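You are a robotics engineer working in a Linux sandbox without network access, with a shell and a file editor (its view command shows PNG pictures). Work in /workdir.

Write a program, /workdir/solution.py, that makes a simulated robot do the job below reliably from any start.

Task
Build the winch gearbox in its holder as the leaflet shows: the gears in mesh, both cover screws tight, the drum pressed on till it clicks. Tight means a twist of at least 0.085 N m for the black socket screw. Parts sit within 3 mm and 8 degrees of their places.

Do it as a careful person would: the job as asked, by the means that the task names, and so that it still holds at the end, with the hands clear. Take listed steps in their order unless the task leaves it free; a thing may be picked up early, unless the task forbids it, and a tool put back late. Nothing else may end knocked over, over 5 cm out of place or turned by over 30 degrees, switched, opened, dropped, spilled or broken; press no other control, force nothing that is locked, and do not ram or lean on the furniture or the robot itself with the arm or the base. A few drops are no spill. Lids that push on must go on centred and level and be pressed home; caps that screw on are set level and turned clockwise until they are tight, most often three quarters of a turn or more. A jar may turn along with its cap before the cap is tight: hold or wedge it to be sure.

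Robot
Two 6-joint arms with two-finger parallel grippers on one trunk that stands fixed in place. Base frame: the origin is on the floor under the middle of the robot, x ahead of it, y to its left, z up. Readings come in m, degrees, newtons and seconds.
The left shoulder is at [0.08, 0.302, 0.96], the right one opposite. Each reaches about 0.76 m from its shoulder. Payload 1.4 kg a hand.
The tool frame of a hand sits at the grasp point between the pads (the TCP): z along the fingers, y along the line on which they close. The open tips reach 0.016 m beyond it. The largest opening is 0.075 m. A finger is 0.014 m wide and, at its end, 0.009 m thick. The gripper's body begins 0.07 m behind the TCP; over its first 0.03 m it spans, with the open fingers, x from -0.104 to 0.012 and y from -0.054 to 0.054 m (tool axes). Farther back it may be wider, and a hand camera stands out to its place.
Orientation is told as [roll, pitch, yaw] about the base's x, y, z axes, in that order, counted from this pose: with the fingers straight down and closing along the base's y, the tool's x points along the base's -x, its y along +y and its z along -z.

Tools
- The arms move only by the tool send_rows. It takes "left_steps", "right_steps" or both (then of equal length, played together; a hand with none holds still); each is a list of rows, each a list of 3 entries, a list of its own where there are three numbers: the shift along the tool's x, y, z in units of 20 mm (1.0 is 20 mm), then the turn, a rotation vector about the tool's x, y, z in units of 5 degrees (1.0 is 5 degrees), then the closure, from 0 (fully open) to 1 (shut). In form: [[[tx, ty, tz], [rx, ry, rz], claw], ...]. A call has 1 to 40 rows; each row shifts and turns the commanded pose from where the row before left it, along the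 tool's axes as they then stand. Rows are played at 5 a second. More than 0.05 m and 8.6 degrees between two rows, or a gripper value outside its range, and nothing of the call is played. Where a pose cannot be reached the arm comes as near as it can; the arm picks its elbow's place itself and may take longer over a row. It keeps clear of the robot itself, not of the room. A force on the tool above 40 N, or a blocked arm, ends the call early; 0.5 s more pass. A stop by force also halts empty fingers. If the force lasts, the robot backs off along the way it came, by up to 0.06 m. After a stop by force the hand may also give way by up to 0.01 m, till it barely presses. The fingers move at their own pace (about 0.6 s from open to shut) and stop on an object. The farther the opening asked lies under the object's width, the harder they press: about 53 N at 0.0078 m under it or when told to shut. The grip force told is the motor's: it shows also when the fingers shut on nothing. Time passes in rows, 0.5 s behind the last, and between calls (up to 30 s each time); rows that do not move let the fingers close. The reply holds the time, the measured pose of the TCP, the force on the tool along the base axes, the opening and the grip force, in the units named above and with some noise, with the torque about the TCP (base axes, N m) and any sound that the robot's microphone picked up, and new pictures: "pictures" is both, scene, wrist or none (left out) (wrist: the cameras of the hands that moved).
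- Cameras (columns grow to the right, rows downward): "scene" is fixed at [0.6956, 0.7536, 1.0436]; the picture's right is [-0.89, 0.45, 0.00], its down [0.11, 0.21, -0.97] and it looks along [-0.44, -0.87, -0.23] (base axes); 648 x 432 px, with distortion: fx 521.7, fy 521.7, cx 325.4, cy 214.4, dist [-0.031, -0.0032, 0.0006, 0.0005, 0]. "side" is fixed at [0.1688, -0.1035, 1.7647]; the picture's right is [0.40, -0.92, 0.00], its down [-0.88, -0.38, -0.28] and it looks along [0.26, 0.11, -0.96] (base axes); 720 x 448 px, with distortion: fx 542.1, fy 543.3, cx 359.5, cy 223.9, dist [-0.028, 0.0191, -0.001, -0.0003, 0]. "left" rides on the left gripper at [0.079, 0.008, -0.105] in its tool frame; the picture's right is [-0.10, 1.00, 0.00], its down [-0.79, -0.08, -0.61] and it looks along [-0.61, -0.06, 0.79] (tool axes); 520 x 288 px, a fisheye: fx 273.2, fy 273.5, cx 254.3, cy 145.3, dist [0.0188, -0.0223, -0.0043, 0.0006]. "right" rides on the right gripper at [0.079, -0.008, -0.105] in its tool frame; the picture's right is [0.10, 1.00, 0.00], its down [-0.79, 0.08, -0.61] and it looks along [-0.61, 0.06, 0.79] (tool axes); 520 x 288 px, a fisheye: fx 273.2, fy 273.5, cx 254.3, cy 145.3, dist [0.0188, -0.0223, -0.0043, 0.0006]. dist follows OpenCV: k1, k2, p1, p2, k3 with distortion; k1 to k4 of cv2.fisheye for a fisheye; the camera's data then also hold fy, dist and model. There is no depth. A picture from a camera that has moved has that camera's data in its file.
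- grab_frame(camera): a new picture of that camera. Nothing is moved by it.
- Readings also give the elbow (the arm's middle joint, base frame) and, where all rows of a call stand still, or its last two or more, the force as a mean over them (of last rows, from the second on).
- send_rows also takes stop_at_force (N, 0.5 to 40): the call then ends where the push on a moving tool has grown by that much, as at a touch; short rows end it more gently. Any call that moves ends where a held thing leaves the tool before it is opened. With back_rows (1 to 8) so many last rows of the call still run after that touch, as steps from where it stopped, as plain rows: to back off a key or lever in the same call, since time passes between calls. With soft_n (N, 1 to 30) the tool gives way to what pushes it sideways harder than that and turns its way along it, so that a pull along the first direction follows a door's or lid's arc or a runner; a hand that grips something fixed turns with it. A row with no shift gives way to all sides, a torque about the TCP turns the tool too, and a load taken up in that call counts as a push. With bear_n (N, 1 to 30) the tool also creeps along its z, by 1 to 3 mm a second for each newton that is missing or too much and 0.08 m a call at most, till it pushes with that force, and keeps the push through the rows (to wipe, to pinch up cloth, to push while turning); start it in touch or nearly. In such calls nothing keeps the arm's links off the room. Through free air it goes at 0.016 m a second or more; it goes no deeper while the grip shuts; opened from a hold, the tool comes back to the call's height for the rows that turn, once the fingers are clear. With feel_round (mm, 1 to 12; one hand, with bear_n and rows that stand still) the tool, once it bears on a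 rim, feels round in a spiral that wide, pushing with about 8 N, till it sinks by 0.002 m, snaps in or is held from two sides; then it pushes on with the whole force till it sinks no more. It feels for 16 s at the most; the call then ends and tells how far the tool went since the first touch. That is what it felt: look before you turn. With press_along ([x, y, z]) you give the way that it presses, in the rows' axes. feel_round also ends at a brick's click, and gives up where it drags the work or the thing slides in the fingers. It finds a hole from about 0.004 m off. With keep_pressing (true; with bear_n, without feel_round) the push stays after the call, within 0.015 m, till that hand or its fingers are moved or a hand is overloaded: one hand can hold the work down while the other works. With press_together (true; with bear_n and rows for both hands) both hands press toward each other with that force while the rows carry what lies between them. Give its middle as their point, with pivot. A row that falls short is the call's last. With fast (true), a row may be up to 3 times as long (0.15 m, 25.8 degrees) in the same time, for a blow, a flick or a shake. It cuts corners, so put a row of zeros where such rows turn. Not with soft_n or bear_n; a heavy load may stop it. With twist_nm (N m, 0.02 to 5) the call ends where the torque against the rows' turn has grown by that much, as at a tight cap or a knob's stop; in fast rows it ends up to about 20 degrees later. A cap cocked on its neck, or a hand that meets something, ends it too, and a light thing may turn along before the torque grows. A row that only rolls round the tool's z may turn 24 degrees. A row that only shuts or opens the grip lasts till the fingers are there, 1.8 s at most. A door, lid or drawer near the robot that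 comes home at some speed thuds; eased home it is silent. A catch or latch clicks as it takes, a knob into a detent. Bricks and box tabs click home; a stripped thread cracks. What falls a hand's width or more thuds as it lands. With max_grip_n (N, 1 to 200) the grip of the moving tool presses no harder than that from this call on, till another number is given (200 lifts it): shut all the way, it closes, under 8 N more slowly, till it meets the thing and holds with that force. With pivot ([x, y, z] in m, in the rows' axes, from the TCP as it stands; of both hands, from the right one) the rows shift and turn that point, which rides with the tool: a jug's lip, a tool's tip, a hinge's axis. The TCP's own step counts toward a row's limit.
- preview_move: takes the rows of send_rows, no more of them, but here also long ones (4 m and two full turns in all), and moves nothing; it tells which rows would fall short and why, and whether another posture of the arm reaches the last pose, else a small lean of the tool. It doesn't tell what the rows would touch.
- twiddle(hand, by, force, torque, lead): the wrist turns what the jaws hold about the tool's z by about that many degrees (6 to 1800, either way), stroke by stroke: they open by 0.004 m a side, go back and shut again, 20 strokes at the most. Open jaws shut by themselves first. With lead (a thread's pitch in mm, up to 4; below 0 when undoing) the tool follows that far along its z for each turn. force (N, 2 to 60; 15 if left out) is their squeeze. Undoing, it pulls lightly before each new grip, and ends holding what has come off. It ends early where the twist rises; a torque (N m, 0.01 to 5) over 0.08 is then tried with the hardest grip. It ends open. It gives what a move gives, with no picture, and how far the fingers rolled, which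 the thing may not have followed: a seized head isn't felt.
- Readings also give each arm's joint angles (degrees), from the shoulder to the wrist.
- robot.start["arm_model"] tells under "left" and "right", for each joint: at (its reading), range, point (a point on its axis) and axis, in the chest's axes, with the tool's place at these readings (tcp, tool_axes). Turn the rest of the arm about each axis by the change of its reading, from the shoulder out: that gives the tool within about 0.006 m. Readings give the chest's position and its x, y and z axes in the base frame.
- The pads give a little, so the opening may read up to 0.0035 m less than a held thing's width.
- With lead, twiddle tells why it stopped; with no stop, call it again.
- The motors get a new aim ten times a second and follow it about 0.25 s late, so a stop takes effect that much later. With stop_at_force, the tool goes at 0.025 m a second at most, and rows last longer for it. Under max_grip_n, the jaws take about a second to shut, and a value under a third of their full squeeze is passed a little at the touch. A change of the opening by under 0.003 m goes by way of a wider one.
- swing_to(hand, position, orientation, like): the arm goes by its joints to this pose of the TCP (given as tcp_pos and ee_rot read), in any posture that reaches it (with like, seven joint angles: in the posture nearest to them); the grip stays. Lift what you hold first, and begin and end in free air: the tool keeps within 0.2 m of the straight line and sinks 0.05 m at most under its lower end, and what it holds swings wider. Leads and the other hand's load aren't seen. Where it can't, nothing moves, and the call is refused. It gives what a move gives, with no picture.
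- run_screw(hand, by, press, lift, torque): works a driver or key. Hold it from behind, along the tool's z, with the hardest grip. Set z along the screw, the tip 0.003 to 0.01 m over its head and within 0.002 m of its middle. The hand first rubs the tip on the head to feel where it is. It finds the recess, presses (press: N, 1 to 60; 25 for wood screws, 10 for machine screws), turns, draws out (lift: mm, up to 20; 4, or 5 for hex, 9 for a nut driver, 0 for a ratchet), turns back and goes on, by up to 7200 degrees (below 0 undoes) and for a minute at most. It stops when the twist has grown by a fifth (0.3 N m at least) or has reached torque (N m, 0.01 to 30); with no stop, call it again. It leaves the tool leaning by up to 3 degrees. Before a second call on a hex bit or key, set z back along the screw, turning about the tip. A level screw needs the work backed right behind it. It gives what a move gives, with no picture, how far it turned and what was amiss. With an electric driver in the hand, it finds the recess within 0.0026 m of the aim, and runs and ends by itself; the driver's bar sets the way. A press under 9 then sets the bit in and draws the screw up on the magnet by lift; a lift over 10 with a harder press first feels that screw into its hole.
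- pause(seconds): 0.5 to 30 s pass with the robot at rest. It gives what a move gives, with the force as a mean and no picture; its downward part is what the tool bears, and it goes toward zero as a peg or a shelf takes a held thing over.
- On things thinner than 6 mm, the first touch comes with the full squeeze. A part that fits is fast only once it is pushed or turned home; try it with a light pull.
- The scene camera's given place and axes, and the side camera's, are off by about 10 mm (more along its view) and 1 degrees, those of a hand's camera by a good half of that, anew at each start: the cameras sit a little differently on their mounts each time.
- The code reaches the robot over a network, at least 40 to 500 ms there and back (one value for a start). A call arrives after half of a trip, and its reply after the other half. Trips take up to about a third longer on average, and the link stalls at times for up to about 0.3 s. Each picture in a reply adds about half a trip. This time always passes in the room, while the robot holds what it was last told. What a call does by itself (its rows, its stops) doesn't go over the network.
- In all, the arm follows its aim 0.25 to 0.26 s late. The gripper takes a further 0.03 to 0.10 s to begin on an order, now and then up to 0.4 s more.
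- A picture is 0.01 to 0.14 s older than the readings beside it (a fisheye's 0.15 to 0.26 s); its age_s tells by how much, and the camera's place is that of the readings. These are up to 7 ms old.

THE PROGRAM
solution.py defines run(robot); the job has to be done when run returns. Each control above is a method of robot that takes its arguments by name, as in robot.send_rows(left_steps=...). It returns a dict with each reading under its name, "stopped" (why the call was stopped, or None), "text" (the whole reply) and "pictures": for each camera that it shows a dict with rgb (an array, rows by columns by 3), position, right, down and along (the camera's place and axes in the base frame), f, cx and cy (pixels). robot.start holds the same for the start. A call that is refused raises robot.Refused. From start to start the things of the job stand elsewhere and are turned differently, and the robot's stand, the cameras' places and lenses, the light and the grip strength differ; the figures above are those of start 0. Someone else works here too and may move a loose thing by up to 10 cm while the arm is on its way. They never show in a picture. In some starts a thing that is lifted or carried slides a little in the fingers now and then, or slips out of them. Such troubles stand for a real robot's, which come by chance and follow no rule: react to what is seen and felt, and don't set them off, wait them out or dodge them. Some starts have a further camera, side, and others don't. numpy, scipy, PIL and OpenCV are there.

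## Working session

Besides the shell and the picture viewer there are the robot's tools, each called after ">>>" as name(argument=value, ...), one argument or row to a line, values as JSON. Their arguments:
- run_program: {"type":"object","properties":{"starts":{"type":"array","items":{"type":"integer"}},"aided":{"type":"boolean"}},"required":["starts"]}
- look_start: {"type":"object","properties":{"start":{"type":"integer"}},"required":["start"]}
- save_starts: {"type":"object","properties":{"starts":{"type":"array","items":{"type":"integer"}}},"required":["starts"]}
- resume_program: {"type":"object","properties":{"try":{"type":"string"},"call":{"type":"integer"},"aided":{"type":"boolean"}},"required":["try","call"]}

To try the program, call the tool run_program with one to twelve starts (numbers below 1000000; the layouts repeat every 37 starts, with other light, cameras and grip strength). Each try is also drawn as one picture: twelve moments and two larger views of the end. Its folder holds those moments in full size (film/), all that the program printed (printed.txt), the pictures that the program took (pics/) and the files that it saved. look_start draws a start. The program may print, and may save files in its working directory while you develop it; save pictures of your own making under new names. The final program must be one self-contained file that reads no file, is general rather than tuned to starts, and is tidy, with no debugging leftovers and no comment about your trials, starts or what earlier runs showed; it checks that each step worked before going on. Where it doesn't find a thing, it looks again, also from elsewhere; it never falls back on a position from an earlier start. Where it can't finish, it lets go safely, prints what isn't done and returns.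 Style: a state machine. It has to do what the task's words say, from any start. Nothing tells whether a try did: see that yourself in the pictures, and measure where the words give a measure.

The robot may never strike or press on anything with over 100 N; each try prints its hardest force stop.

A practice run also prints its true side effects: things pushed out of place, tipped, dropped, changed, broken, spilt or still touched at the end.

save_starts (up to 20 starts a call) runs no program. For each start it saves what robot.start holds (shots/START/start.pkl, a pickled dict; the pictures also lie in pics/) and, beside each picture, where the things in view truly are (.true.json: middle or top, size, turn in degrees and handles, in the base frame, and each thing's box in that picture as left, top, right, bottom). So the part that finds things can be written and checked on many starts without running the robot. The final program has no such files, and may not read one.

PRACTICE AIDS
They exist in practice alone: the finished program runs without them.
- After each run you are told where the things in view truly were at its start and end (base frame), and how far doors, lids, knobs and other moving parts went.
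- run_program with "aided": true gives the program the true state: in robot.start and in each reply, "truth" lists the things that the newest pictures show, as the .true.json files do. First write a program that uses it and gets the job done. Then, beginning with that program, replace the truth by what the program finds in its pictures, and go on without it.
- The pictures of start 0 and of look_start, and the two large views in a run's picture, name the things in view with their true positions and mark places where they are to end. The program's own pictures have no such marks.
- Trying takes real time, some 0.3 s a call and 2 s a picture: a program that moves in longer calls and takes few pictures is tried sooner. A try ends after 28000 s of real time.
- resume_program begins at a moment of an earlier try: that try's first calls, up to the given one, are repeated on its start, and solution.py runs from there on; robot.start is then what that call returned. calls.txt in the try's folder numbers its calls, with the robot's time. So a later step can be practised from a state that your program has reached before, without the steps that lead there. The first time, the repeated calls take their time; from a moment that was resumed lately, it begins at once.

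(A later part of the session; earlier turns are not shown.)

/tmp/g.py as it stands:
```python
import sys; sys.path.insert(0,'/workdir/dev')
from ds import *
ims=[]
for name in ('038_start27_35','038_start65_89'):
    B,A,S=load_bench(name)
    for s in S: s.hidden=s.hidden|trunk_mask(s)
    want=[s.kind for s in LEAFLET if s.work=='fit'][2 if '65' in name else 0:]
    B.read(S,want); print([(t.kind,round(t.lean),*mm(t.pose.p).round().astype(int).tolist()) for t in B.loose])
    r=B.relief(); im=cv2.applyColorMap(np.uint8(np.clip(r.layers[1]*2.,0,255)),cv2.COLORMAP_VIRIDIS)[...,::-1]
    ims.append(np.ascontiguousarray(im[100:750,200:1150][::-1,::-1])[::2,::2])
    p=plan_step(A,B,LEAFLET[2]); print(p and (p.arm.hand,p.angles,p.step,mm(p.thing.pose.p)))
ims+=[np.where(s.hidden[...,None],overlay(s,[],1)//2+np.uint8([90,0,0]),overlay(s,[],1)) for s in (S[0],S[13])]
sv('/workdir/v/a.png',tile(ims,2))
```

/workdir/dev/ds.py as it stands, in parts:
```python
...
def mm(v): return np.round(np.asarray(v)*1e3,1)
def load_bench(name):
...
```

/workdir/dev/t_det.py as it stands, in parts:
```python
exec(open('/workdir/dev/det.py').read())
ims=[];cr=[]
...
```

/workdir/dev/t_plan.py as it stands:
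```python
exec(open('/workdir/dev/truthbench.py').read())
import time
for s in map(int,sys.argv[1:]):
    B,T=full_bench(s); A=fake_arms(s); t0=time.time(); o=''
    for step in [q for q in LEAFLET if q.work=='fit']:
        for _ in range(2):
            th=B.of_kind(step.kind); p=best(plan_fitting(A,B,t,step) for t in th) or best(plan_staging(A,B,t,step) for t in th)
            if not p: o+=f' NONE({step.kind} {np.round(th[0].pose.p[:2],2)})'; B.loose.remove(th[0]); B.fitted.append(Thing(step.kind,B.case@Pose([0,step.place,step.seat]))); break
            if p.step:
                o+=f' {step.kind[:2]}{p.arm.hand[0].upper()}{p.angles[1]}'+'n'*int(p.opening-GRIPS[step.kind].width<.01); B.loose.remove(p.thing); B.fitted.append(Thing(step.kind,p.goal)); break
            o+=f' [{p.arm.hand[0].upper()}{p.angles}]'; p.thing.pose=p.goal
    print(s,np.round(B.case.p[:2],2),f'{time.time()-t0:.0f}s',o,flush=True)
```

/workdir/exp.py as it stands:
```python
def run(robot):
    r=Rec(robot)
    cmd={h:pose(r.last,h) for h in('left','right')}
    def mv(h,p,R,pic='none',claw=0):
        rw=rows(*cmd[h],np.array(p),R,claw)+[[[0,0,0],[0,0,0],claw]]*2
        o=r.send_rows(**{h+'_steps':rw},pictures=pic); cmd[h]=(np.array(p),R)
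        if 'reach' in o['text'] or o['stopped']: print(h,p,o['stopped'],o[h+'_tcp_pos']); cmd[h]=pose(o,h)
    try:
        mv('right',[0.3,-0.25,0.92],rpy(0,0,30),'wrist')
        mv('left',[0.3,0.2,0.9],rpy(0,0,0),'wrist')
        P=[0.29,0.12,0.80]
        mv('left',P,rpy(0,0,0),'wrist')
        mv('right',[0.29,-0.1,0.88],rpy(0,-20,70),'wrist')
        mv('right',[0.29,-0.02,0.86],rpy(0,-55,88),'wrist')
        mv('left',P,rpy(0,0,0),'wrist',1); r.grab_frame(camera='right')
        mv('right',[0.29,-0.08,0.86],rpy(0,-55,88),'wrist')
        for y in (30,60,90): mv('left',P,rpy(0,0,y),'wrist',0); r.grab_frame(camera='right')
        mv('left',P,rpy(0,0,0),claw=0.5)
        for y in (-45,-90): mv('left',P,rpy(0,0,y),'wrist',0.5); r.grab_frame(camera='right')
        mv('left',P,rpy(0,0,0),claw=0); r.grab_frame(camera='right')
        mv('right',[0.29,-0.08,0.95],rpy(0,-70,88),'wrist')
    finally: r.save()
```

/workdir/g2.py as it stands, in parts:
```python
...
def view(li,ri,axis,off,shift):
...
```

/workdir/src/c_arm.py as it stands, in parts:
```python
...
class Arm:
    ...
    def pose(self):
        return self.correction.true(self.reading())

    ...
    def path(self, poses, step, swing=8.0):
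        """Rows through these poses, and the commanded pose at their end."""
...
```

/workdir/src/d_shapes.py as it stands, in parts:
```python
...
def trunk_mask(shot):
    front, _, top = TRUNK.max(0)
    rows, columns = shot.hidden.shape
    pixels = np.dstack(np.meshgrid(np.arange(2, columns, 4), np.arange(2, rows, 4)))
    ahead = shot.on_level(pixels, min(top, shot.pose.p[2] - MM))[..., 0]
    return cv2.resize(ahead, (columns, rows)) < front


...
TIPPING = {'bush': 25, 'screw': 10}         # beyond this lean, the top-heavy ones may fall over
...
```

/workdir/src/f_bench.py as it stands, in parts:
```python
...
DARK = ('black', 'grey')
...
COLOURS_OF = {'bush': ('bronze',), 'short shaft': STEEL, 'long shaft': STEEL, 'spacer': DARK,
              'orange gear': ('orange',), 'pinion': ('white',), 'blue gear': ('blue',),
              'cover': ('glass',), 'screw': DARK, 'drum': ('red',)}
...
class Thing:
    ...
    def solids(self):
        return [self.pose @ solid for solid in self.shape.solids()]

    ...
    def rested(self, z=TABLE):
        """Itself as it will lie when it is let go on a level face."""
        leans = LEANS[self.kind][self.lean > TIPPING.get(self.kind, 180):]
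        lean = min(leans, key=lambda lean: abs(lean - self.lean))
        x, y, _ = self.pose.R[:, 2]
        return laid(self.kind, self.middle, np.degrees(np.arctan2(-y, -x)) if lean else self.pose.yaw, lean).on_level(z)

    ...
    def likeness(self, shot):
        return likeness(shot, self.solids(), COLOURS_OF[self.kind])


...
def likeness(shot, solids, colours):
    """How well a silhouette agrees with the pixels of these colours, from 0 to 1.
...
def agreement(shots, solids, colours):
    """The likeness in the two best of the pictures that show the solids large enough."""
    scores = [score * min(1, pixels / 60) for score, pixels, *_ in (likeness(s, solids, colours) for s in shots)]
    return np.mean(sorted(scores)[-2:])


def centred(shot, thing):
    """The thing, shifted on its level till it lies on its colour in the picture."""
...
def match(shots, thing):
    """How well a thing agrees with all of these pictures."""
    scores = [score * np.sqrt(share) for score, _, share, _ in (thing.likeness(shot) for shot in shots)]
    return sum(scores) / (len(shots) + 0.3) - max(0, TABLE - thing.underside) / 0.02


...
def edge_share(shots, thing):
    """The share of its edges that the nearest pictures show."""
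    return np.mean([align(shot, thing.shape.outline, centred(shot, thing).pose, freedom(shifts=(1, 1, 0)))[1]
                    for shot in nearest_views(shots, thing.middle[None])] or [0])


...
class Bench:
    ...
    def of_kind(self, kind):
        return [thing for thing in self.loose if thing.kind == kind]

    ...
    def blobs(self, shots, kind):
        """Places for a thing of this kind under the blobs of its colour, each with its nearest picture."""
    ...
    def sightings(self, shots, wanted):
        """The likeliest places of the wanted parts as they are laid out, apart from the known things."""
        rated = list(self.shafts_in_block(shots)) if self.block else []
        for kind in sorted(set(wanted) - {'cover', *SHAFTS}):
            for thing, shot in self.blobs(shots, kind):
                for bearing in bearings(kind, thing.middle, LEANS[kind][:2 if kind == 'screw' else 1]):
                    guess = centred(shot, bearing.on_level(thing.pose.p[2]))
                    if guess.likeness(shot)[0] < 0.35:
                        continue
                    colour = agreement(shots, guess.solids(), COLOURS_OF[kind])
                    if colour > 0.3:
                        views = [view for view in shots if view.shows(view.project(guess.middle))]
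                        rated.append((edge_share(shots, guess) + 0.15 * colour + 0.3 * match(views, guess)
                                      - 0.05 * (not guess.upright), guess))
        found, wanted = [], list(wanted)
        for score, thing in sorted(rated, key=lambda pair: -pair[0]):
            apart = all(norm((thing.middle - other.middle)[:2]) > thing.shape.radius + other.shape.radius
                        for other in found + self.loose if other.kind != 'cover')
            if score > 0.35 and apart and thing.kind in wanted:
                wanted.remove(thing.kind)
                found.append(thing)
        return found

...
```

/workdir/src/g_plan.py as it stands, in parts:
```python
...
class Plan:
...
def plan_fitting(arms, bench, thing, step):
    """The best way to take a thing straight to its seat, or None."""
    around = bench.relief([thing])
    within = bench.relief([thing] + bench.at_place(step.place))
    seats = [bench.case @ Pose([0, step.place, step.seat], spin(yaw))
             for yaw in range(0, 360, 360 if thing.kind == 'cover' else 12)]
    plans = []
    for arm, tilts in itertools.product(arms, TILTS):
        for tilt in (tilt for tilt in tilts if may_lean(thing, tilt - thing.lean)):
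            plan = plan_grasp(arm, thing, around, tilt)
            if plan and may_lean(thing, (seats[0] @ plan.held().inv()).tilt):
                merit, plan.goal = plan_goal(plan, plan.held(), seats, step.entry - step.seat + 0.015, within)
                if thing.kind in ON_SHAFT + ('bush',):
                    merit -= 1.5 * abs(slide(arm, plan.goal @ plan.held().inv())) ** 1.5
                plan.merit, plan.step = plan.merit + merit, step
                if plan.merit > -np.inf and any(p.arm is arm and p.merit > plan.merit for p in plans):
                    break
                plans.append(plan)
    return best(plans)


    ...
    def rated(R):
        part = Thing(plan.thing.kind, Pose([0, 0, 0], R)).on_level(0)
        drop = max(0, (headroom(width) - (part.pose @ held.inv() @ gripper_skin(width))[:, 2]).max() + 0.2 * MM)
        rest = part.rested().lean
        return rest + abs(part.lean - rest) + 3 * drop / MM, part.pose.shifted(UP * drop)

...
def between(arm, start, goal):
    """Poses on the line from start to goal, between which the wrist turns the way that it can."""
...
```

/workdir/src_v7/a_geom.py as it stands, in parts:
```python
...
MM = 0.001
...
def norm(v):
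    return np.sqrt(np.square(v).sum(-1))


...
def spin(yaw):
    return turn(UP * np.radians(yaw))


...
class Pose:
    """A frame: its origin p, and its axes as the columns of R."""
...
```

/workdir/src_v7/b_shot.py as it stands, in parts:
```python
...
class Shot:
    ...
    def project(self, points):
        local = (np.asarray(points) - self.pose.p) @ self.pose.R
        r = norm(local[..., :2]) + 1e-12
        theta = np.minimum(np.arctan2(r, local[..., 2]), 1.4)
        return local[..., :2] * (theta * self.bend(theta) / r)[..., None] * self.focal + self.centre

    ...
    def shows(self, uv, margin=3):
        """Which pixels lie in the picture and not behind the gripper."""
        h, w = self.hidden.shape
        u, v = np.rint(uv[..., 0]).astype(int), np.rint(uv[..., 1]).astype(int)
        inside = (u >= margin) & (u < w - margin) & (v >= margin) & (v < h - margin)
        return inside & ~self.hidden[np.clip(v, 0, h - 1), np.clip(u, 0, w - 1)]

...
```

View /workdir/v/a.png

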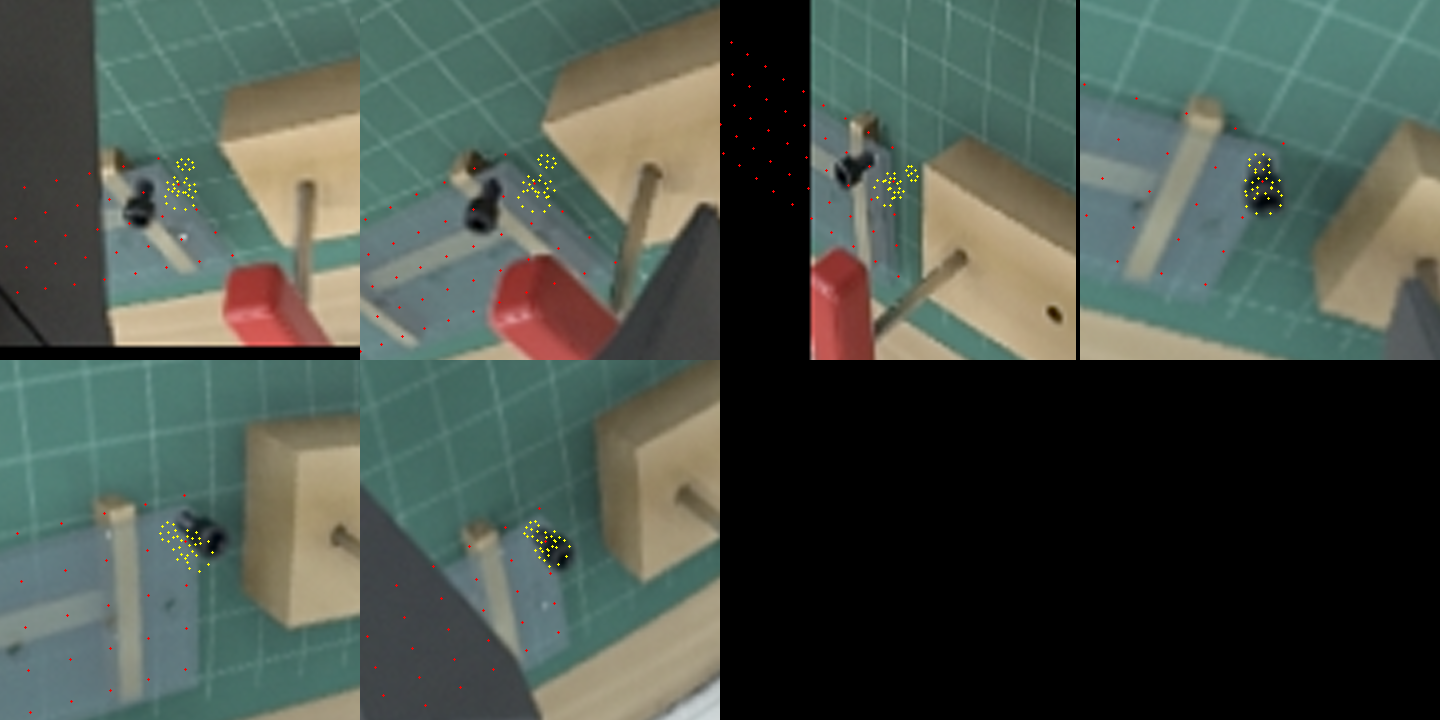

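```bash
cd /workdir && python3 - <<'E'
import sys; sys.path.insert(0,'/workdir/dev'); from ed import *
sub('src/f_bench.py',"[self.lean > TIPPING.get(self.kind, 180):]","[int(self.lean > TIPPING.get(self.kind, 180)):]")
E
cat > /tmp/g3.py <<'E'
import sys; sys.path.insert(0,'/workdir/dev')
from ds import *
B,A,S=load_bench('038_start27_35')
for s in S: s.hidden=s.hidden|trunk_mask(s)
B.loose=B.of_kind('cover'); print(mm(B.loose[0].pose.p),B.loose[0].pose.yaw)
for t,s in B.blobs(S,'screw'):
    if norm(t.pose.p[:2]-(.5,-.16))<.03:
        g=centred(s,t); views=[v for v in S if v.shows(v.project(g.middle))]
        print(mm(g.pose.p),S.index(s),round(g.likeness(s)[0],2),'col',round(agreement(S,g.solids(),DARK),2),'edge',round(edge_share(S,g),2),'match',round(match(views,g),2),[round(g.likeness(v)[0],2) for v in views])
E
python3 /tmp/g3.py
```

```text
[ 522.9 -222.3  750. ] 0.8989945779882239
[ 497.9 -163.1  756. ] 9 0.94 col 0.95 edge 0.53 match 0.83 [np.float64(0.87), np.float64(0.77), np.float64(0.94), np.float64(0.85), np.float64(0.96)]
[ 509.9 -156.   740. ] 9 0.96 col 0.91 edge 0.7 match 0.34 [0.0, 0.0, np.float64(0.07), np.float64(0.96), np.float64(0.26), np.float64(0.86)]
[ 494.6 -159.   756. ] 2 0.82 col 0.78 edge 0.51 match 0.38 [np.float64(0.82), np.float64(0.73), np.float64(0.16), np.float64(0.15), np.float64(0.16)]
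[ 512.8 -154.7  740. ] 12 0.98 col 0.87 edge 0.67 match 0.31 [0.0, 0.0, np.float64(0.06), np.float64(0.77), np.float64(0.13), np.float64(0.98)]
```

```bash
cd /workdir && python3 - <<'E'
import sys; sys.path.insert(0,'/workdir/dev'); from ed import *
between('src/f_bench.py',"                    colour = agreement(shots, guess.solids()","        found, wanted = [], list(wanted)","""                    if agreement(shots, guess.solids(), COLOURS_OF[kind]) > 0.3:
                        views = [view for view in shots if view.shows(view.project(guess.middle))]
                        rated.append((0.8 * edge_share(shots, guess) + 0.6 * match(views, guess)
                                      - 0.05 * (not guess.upright), guess))
""")
E
(python3 dev/t_det.py > /tmp/det.txt 2>&1 &) ; python3 /tmp/g.py; sleep 60; cat /tmp/det.txt
```

```text
[('cover', 0, 523, -222, 750), ('long shaft', 0, 512, -8, 748), ('short shaft', 0, 515, 60, 748), ('short shaft', 0, 513, 26, 748), ('blue gear', 0, 370, -253, 740), ('orange gear', 0, 338, 59, 740), ('drum', 0, 397, -118, 740), ('screw', 0, 296, -246, 740), ('bush', 0, 434, 144, 740), ('screw', 0, 498, -163, 756), ('spacer', 0, 229, -193, 740), ('bush', 0, 518, 129, 740), ('bush', 0, 248, 18, 740), ('pinion', 0, 590, -14, 740)]
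None
[('cover', 0, 427, -54, 750), ('long shaft', 0, 411, 258, 748), ('short shaft', 0, 413, 326, 748), ('short shaft', 0, 412, 292, 748), ('blue gear', 0, 516, 14, 740), ('drum', 0, 311, -53, 740), ('bush', 0, 478, 397, 740), ('pinion', 0, 232, -104, 740), ('spacer', 0, 352, 106, 740), ('screw', 0, 533, 244, 740), ('screw', 0, 501, -34, 740)]
None
```

View /workdir/v/a.png

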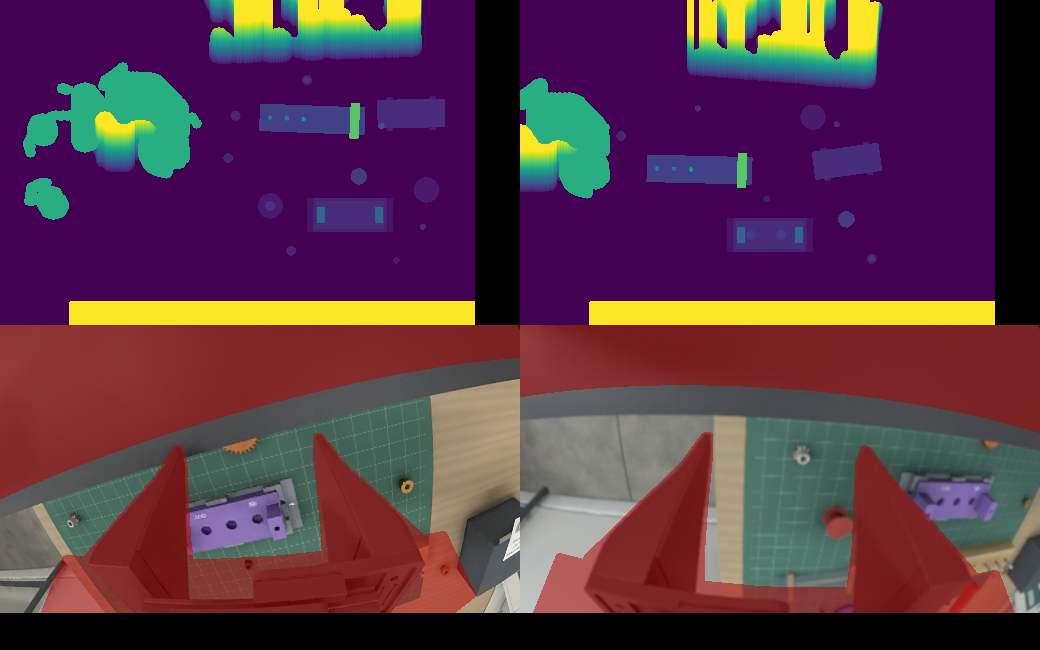

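```bash
cd /workdir && python3 - <<'E'
import sys; sys.path.insert(0,'/workdir/dev'); from ed import *
sub('src/g_plan.py',"Pose([0, step.place, step.seat], spin(yaw))","Pose([0, step.place, step.seat + 0.7 * MM], spin(yaw))")
sub('src/d_shapes.py',"(columns, rows)) < front\n","(columns, rows)) < front + 0.016\n")
E
cat /tmp/det.txt; python3 /tmp/g.py | cut -c1-400
```

```text
13 18s block [0.2 0.1] -0.1 cover [ 0.1 -0.4] 0.4 | screw 75 is socket screw 1
17 16s block [0.3 0.1] 0.3 cover [-0.3 -0.2] -0.0
18 13s block [-0.2 -1. ] -0.0 cover [0.1 0.3] 0.6
21 12s block [ 0.3 -0.3] -0.3 cover [-0.1  0.4] -0.0
23 13s block [ 0.6 -0.3] -0.1 cover [-0.4  0.2] 0.4 | screw 75 is socket screw 1
27 14s block [0.3 0.1] -0.2 cover [-1.1 -0.6] -1.9
30 10s block [-0.1 -0.7] 0.1 cover [-0.2  0.1] -0.3
35 11s block [0.3 0.9] 0.2 cover [0.  0.4] -0.5
4 11s block [ 0.  -0.1] -0.3 cover [0.4 0. ] 0.4
7 18s block [0.1 0.5] -0.4 cover [-0.3 -0.8] 0.1
9 15s block [0.5 0.6] -0.5 cover [ 0.4 -0. ] 0.4
[('cover', 0, 523, -222, 750), ('long shaft', 0, 512, -8, 748), ('short shaft', 0, 515, 60, 748), ('short shaft', 0, 513, 26, 748), ('blue gear', 0, 370, -253, 740), ('orange gear', 0, 338, 59, 740), ('drum', 0, 397, -118, 740), ('screw', 0, 296, -246, 740), ('bush', 0, 434, 144, 740), ('screw', 0, 498, -163, 756), ('spacer', 0, 229, -193, 740), ('bush', 0, 518, 129, 740), ('bush', 0, 248, 18, 740
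('left', (-24, 4, 0), Step(work='fit', kind='bush', place=0.008, entry=0.016, seat=0.008), array([433.8, 143.6, 740. ]))
[('cover', 0, 427, -54, 750), ('long shaft', 0, 411, 258, 748), ('short shaft', 0, 413, 326, 748), ('short shaft', 0, 412, 292, 748), ('blue gear', 0, 516, 14, 740), ('drum', 0, 311, -53, 740), ('bush', 0, 478, 397, 740), ('spacer', 0, 352, 106, 740), ('pinion', 0, 231, -105, 740), ('orange gear', 0, 184, 145, 740), ('screw', 0, 533, 244, 740), ('screw', 0, 501, -34, 740)]
('left', (-72, 0, 0), Step(work='fit', kind='bush', place=0.008, entry=0.016, seat=0.008), array([477.9, 397.4, 740. ]))
```

```bash
cd /workdir && (python3 dev/t_plan.py $(seq 0 2 36) > /tmp/p0.txt 2>&1 &); python3 dev/t_plan.py $(seq 1 2 35) > /tmp/p1.txt 2>&1; sleep 15; cat /tmp/p0.txt /tmp/p1.txt | sort -n | cut -c1-210
```

```text
0 [0.34 0.06] 17s  buL-4 buR4 buL4 shL8 shL8 loL8 spL-4 [R(48, 40, 0)] orL15n piL15 blL0 coR8 scL12 scL20 drR4
src:436: RuntimeWarning: invalid value encountered in arccos
1 [0.38 0.  ] 14s  buL0 buR4 buR15 shL8 shL12 loL15 spL8 orL4 piL15 blR4 coR4 scR8 scL25 drL8n
2 [ 0.33 -0.05] 17s  buL0 buR-4 buL4 shL8 shL8 loL12 spL8 orR-4 piL15 blR0 coR-4 scL8 scR8 drR0
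3 [0.38 0.05] 18s  buL-4 buL-8 [L(-12, 30, 0)] buL4 shL8 shL8 loL12 spR8 orR8 piL15 blL4 [R(90, 30, 0)] coR8 scL8 scL8 drR8
4 [0.42 0.01] 23s  buL0 [L(-12, 25, 0)] buL15 [R(60, 47, 0)] buL8 shL8 shL8 loL15 spR15 orR8 piL15 blR8 [R(70, 40, 0)] coR8 scR15 scR8 drR8
5 [0.38 0.02] 19s  buL0 buL12 buL4 shL12 shL15 loL20 spR8 orR4 [R(24, 40, 0)] piL15 blL4 coR8 scL-4 [R(24, 40, 0)] scR8 drR4
6 [ 0.33 -0.1 ] 15s  buL0 buR-4 buR0 shR40 shL20 loR30 spL8 orR15 piL15 blR-4 coR-4 scR8 scL20 drR0
7 [ 0.3  -0.06] 18s  buL-4 buR0 buL15 shR25 shL8 loL8 spL8 [L(-144, 50, 0)] orR0 piR0 blR-4 coR0 scL8 scL8 drR-4
8 [0.28 0.05] 20s  buL-8 buL8 buL-8 shL8 shL8 loL8 [R(120, 47, 0)] spR8 [R(36, -14, 0)] orR4 piL15 blL4 coR8 scL8 scR8 drL0
9 [ 0.33 -0.13] 20s  buL4 buR-4 [L(-48, 30, 0)] buL8 shR25 shL8 loR25 spR8 orR0 [L(-24, 25, 0)] piR8 blR-4 coR-4 scR8 scR20 drR-4
10 [0.33 0.05] 18s  buL-4 buR4 buR8 shL8 shL8 loL8 spL8 orR4 piL15 blR4 coR8 scL8 scR8 [R(72, 50, 5)] drL0
11 [0.38 0.05] 14s  buL-4 buR4 buL4 shL8 shL8 loL12 spL8 orR8 piL15 blR8 coR15 scL8 scL8 [L(0, 40, 0)] drL4
12 [0.39 0.02] 9s  buL0 buL12 buL4 shL8 shL15 loL20 spL8 orR4 piR8 blR8 coR12 scL20 scR25 drR4
13 [0.33 0.  ] 10s  buL0 buR0 buL4 shL8 shL8 loL8 spR8 orR4 piL15 [R(24, 30, 0)] blL4 coR0 scL8 scR8 drR4
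14 [0.38 0.05] 8s  buL-4 buL12 buL-8 shL8 shL8 loL8 spL8 orL0 piL15 blR8 coR8 scL12 scL12 drR8
15 [ 0.38 -0.05] 17s  buL0 buL12 [R(84, 50, -5)] buR0 shR47 shL15 loL25 spL8 orR0 piR0 blR4 coR0 scR8 [L(-24, 40, 0)] scL15 drR4
16 [0.38 0.05] 15s  buL-4 buL12 [R(24, 40, 0)] buL8 shL8 shL8 loL12 spR8 orR8 piL15 blR8 [L(-90, 47, 0)] coL15 scL8 [R(36, 50, 10)] scL8 drL4
17 [ 0.43 -0.1 ] 16s  buL8 buR4 buR4 shR40 shL25 loR30 [L(-12, 20, 0)] spR15 orR4 piR8 [R(0, 40, 0)] blR0 coR8 scR8 scR8 [L(-54, 50, 5)] drR4
18 [ 0.48 -0.05] 51s  NONE(bush [0.45 0.28]) buR8 NONE(bush [0.71 0.07]) shL40 shL40 loL40 spR15 [L(-24, 8, 0)] orR15 piR15 blR8 [R(-70, 50, 10)] [R(-90, 15, 0)] scL15 scR15 drR8
19 [0.38 0.  ] 14s  buL0 buR8 [R(36, 25, 0)] buL4 shL8 shL8 loL8 [L(-12, 25, 0)] spL8 orL4 piR8 blR4 coR15 scL8 scR8 drR4
20 [0.33 0.05] 11s  buL-4 buR4 buL0 shL8 shL8 loL8 [R(36, 30, 0)] spR8 orL0 piR4 blR4 coR8 scL8 scL4 drR4
21 [0.38 0.  ] 22s  buL0 buL-14 [R(54, 45, 10)] buL4 shL8 shL12 loL15 spL8 orL4 piL15 blR4 coR12 scR8 scL20 drR4
22 [0.43 0.05] 12s  buL0 buR15 buL-8n shL12 shL15 loL15 spL0 orR15 piL15 blR12 [L(-90, 47, 0)] coL15 scL8 scL8 drR15
23 [0.38 0.  ] 13s  buL0 buL12 buL4 shL15 shL15 loL20 spL8 orR4 piL15 blR4 coR12 scL12 [R(24, 30, 0)] scR8 drR4
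24 [0.33 0.05] 11s  buL-4 buL12 buL0 shL8 shL8 loL8 spL15 orL-4 piR8 blR4 coR8 scL20 scL25 drR4
25 [0.48 0.1 ] 12s  buL0 buL8 buL15 shL40 shL40 loL40 spL8 orL8 [L(0, 30, 0)] piL15 blL-4 [R(75, 45, 0)] coL-4 scL8 scR25 drL8
26 [0.38 0.  ] 10s  buL0 buR4 buL15 shL8 shL12 loL15 spL8 orL4 [L(-12, 40, 0)] piL15 blR4 coR4 scR8 scR8 drR0
27 [ 0.31 -0.1 ] 11s  buL4 buR-4 buL8 shR25 shR30 loR25 spR8 orR0 [R(24, 40, 0)] piL15 blR-4 coR-4 scR8 scR8 drR-4
28 [0.28 0.09] 10s  buL-8 buL8 buL0 shL4 shL8 loL8 spL8 [L(36, -21, 0)] orL-4 piR8 blL15 coR8 scL8 scR15 drL-4
29 [0.33 0.  ] 12s  buL-4 buR0 buL15 shL15 shL20 loL20 spL8 orL0 piL15 blL8 coR0 scL8 scR8 drL4
30 [0.38 0.  ] 10s  buL0 buL12 [L(-12, 30, 0)] buL4 shL25 shL15 loL20 spL8 orR4 piL15 [R(12, 30, 0)] blL8 coR4 scL8 scL8 drR4
31 [ 0.37 -0.  ] 12s  buL-4 buR4 buL4 shL4 shL8 loL15 spL8 orR8 piL15 blR4 coR15 scL8 [R(48, 47, 0)] scL8 drL4
32 [0.33 0.05] 12s  buL-4 buL12 buL0 shL8 shL8 loL8 [L(-72, 40, 0)] spL-4 orL0 piL15 blR4 coR12 scL20 scR8 drL0
33 [0.38 0.  ] 10s  buL0 buR4 buL4 shL25 shL25 loL25 spR8 orR4 piL15 blL8 [L(-90, 50, 0)] coR8 scL8 scR8 drR4
34 [0.28 0.05] 12s  buL-4 buR4 buL0 shL8 shL8 loL8 spL8 orL-4 [L(-36, -14, 0)] piL15 blR4 coR8 scL8 scL8 drR-4
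35 [0.26 0.07] 17s  buL-8 buL-14 [R(60, -8, 0)] buL0 shL8 shL8 loL8 spL8 orL0 piL15 [R(0, -21, 0)] blL0 coR8 scR-4 scL25 [R(168, 50, 0)] drL-4
```

```bash
cd /workdir; ls; wc -l src/*.py; cat mk.sh; cat ex/e23.py
```

```text
__pycache__
base.py
cal1.pkl
cal2.pkl
cal3.pkl
dev
ex
exp.py
fing.pkl
fing.py
fr.py
g1.pkl
g1.py
g2.py
grid0.py
grid1.py
k1.py
kin0.py
last.sh
lay.py
lay2.py
lg.sh
mk.sh
mont.py
pics
runs
shots
solution.py
src
src_v0
src_v1
src_v2
src_v3
src_v4
src_v5
src_v6
src_v7
start0
t1.py
t2.py
t3.py
t4.py
t5.py
t6.py
v
vis0.py
   118 src/a_geom.py
   285 src/b_shot.py
   281 src/c_arm.py
   225 src/d_shapes.py
    92 src/e_relief.py
   456 src/f_bench.py
   415 src/g_plan.py
   648 src/h_job.py
  2520 total
#!/bin/bash
# mk.sh exp.py : dev build
cd /workdir; cat src/*.py dev/harness.py $1 > solution.py; python3 -m py_compile solution.py && echo built
CAP[0] = 2000
_done = Job.done
def _d(self):
    T = REC.truth or []; c = [t for t in T if 'gearbox case' in t['name']]
    for t in T if c else ():
        d = np.array(t['centre']) - c[0]['centre']
        if abs(d[0]) < .03 and abs(d[1]) < .07 and t['tilt'] > 20 and any(w in t['name'] for w in ('bush', 'shaft')):
            L('## BROKEN', t['name'], mm(d), t['tilt']); raise ValueError('broken')
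    return _done(self)
Job.done = _d
```

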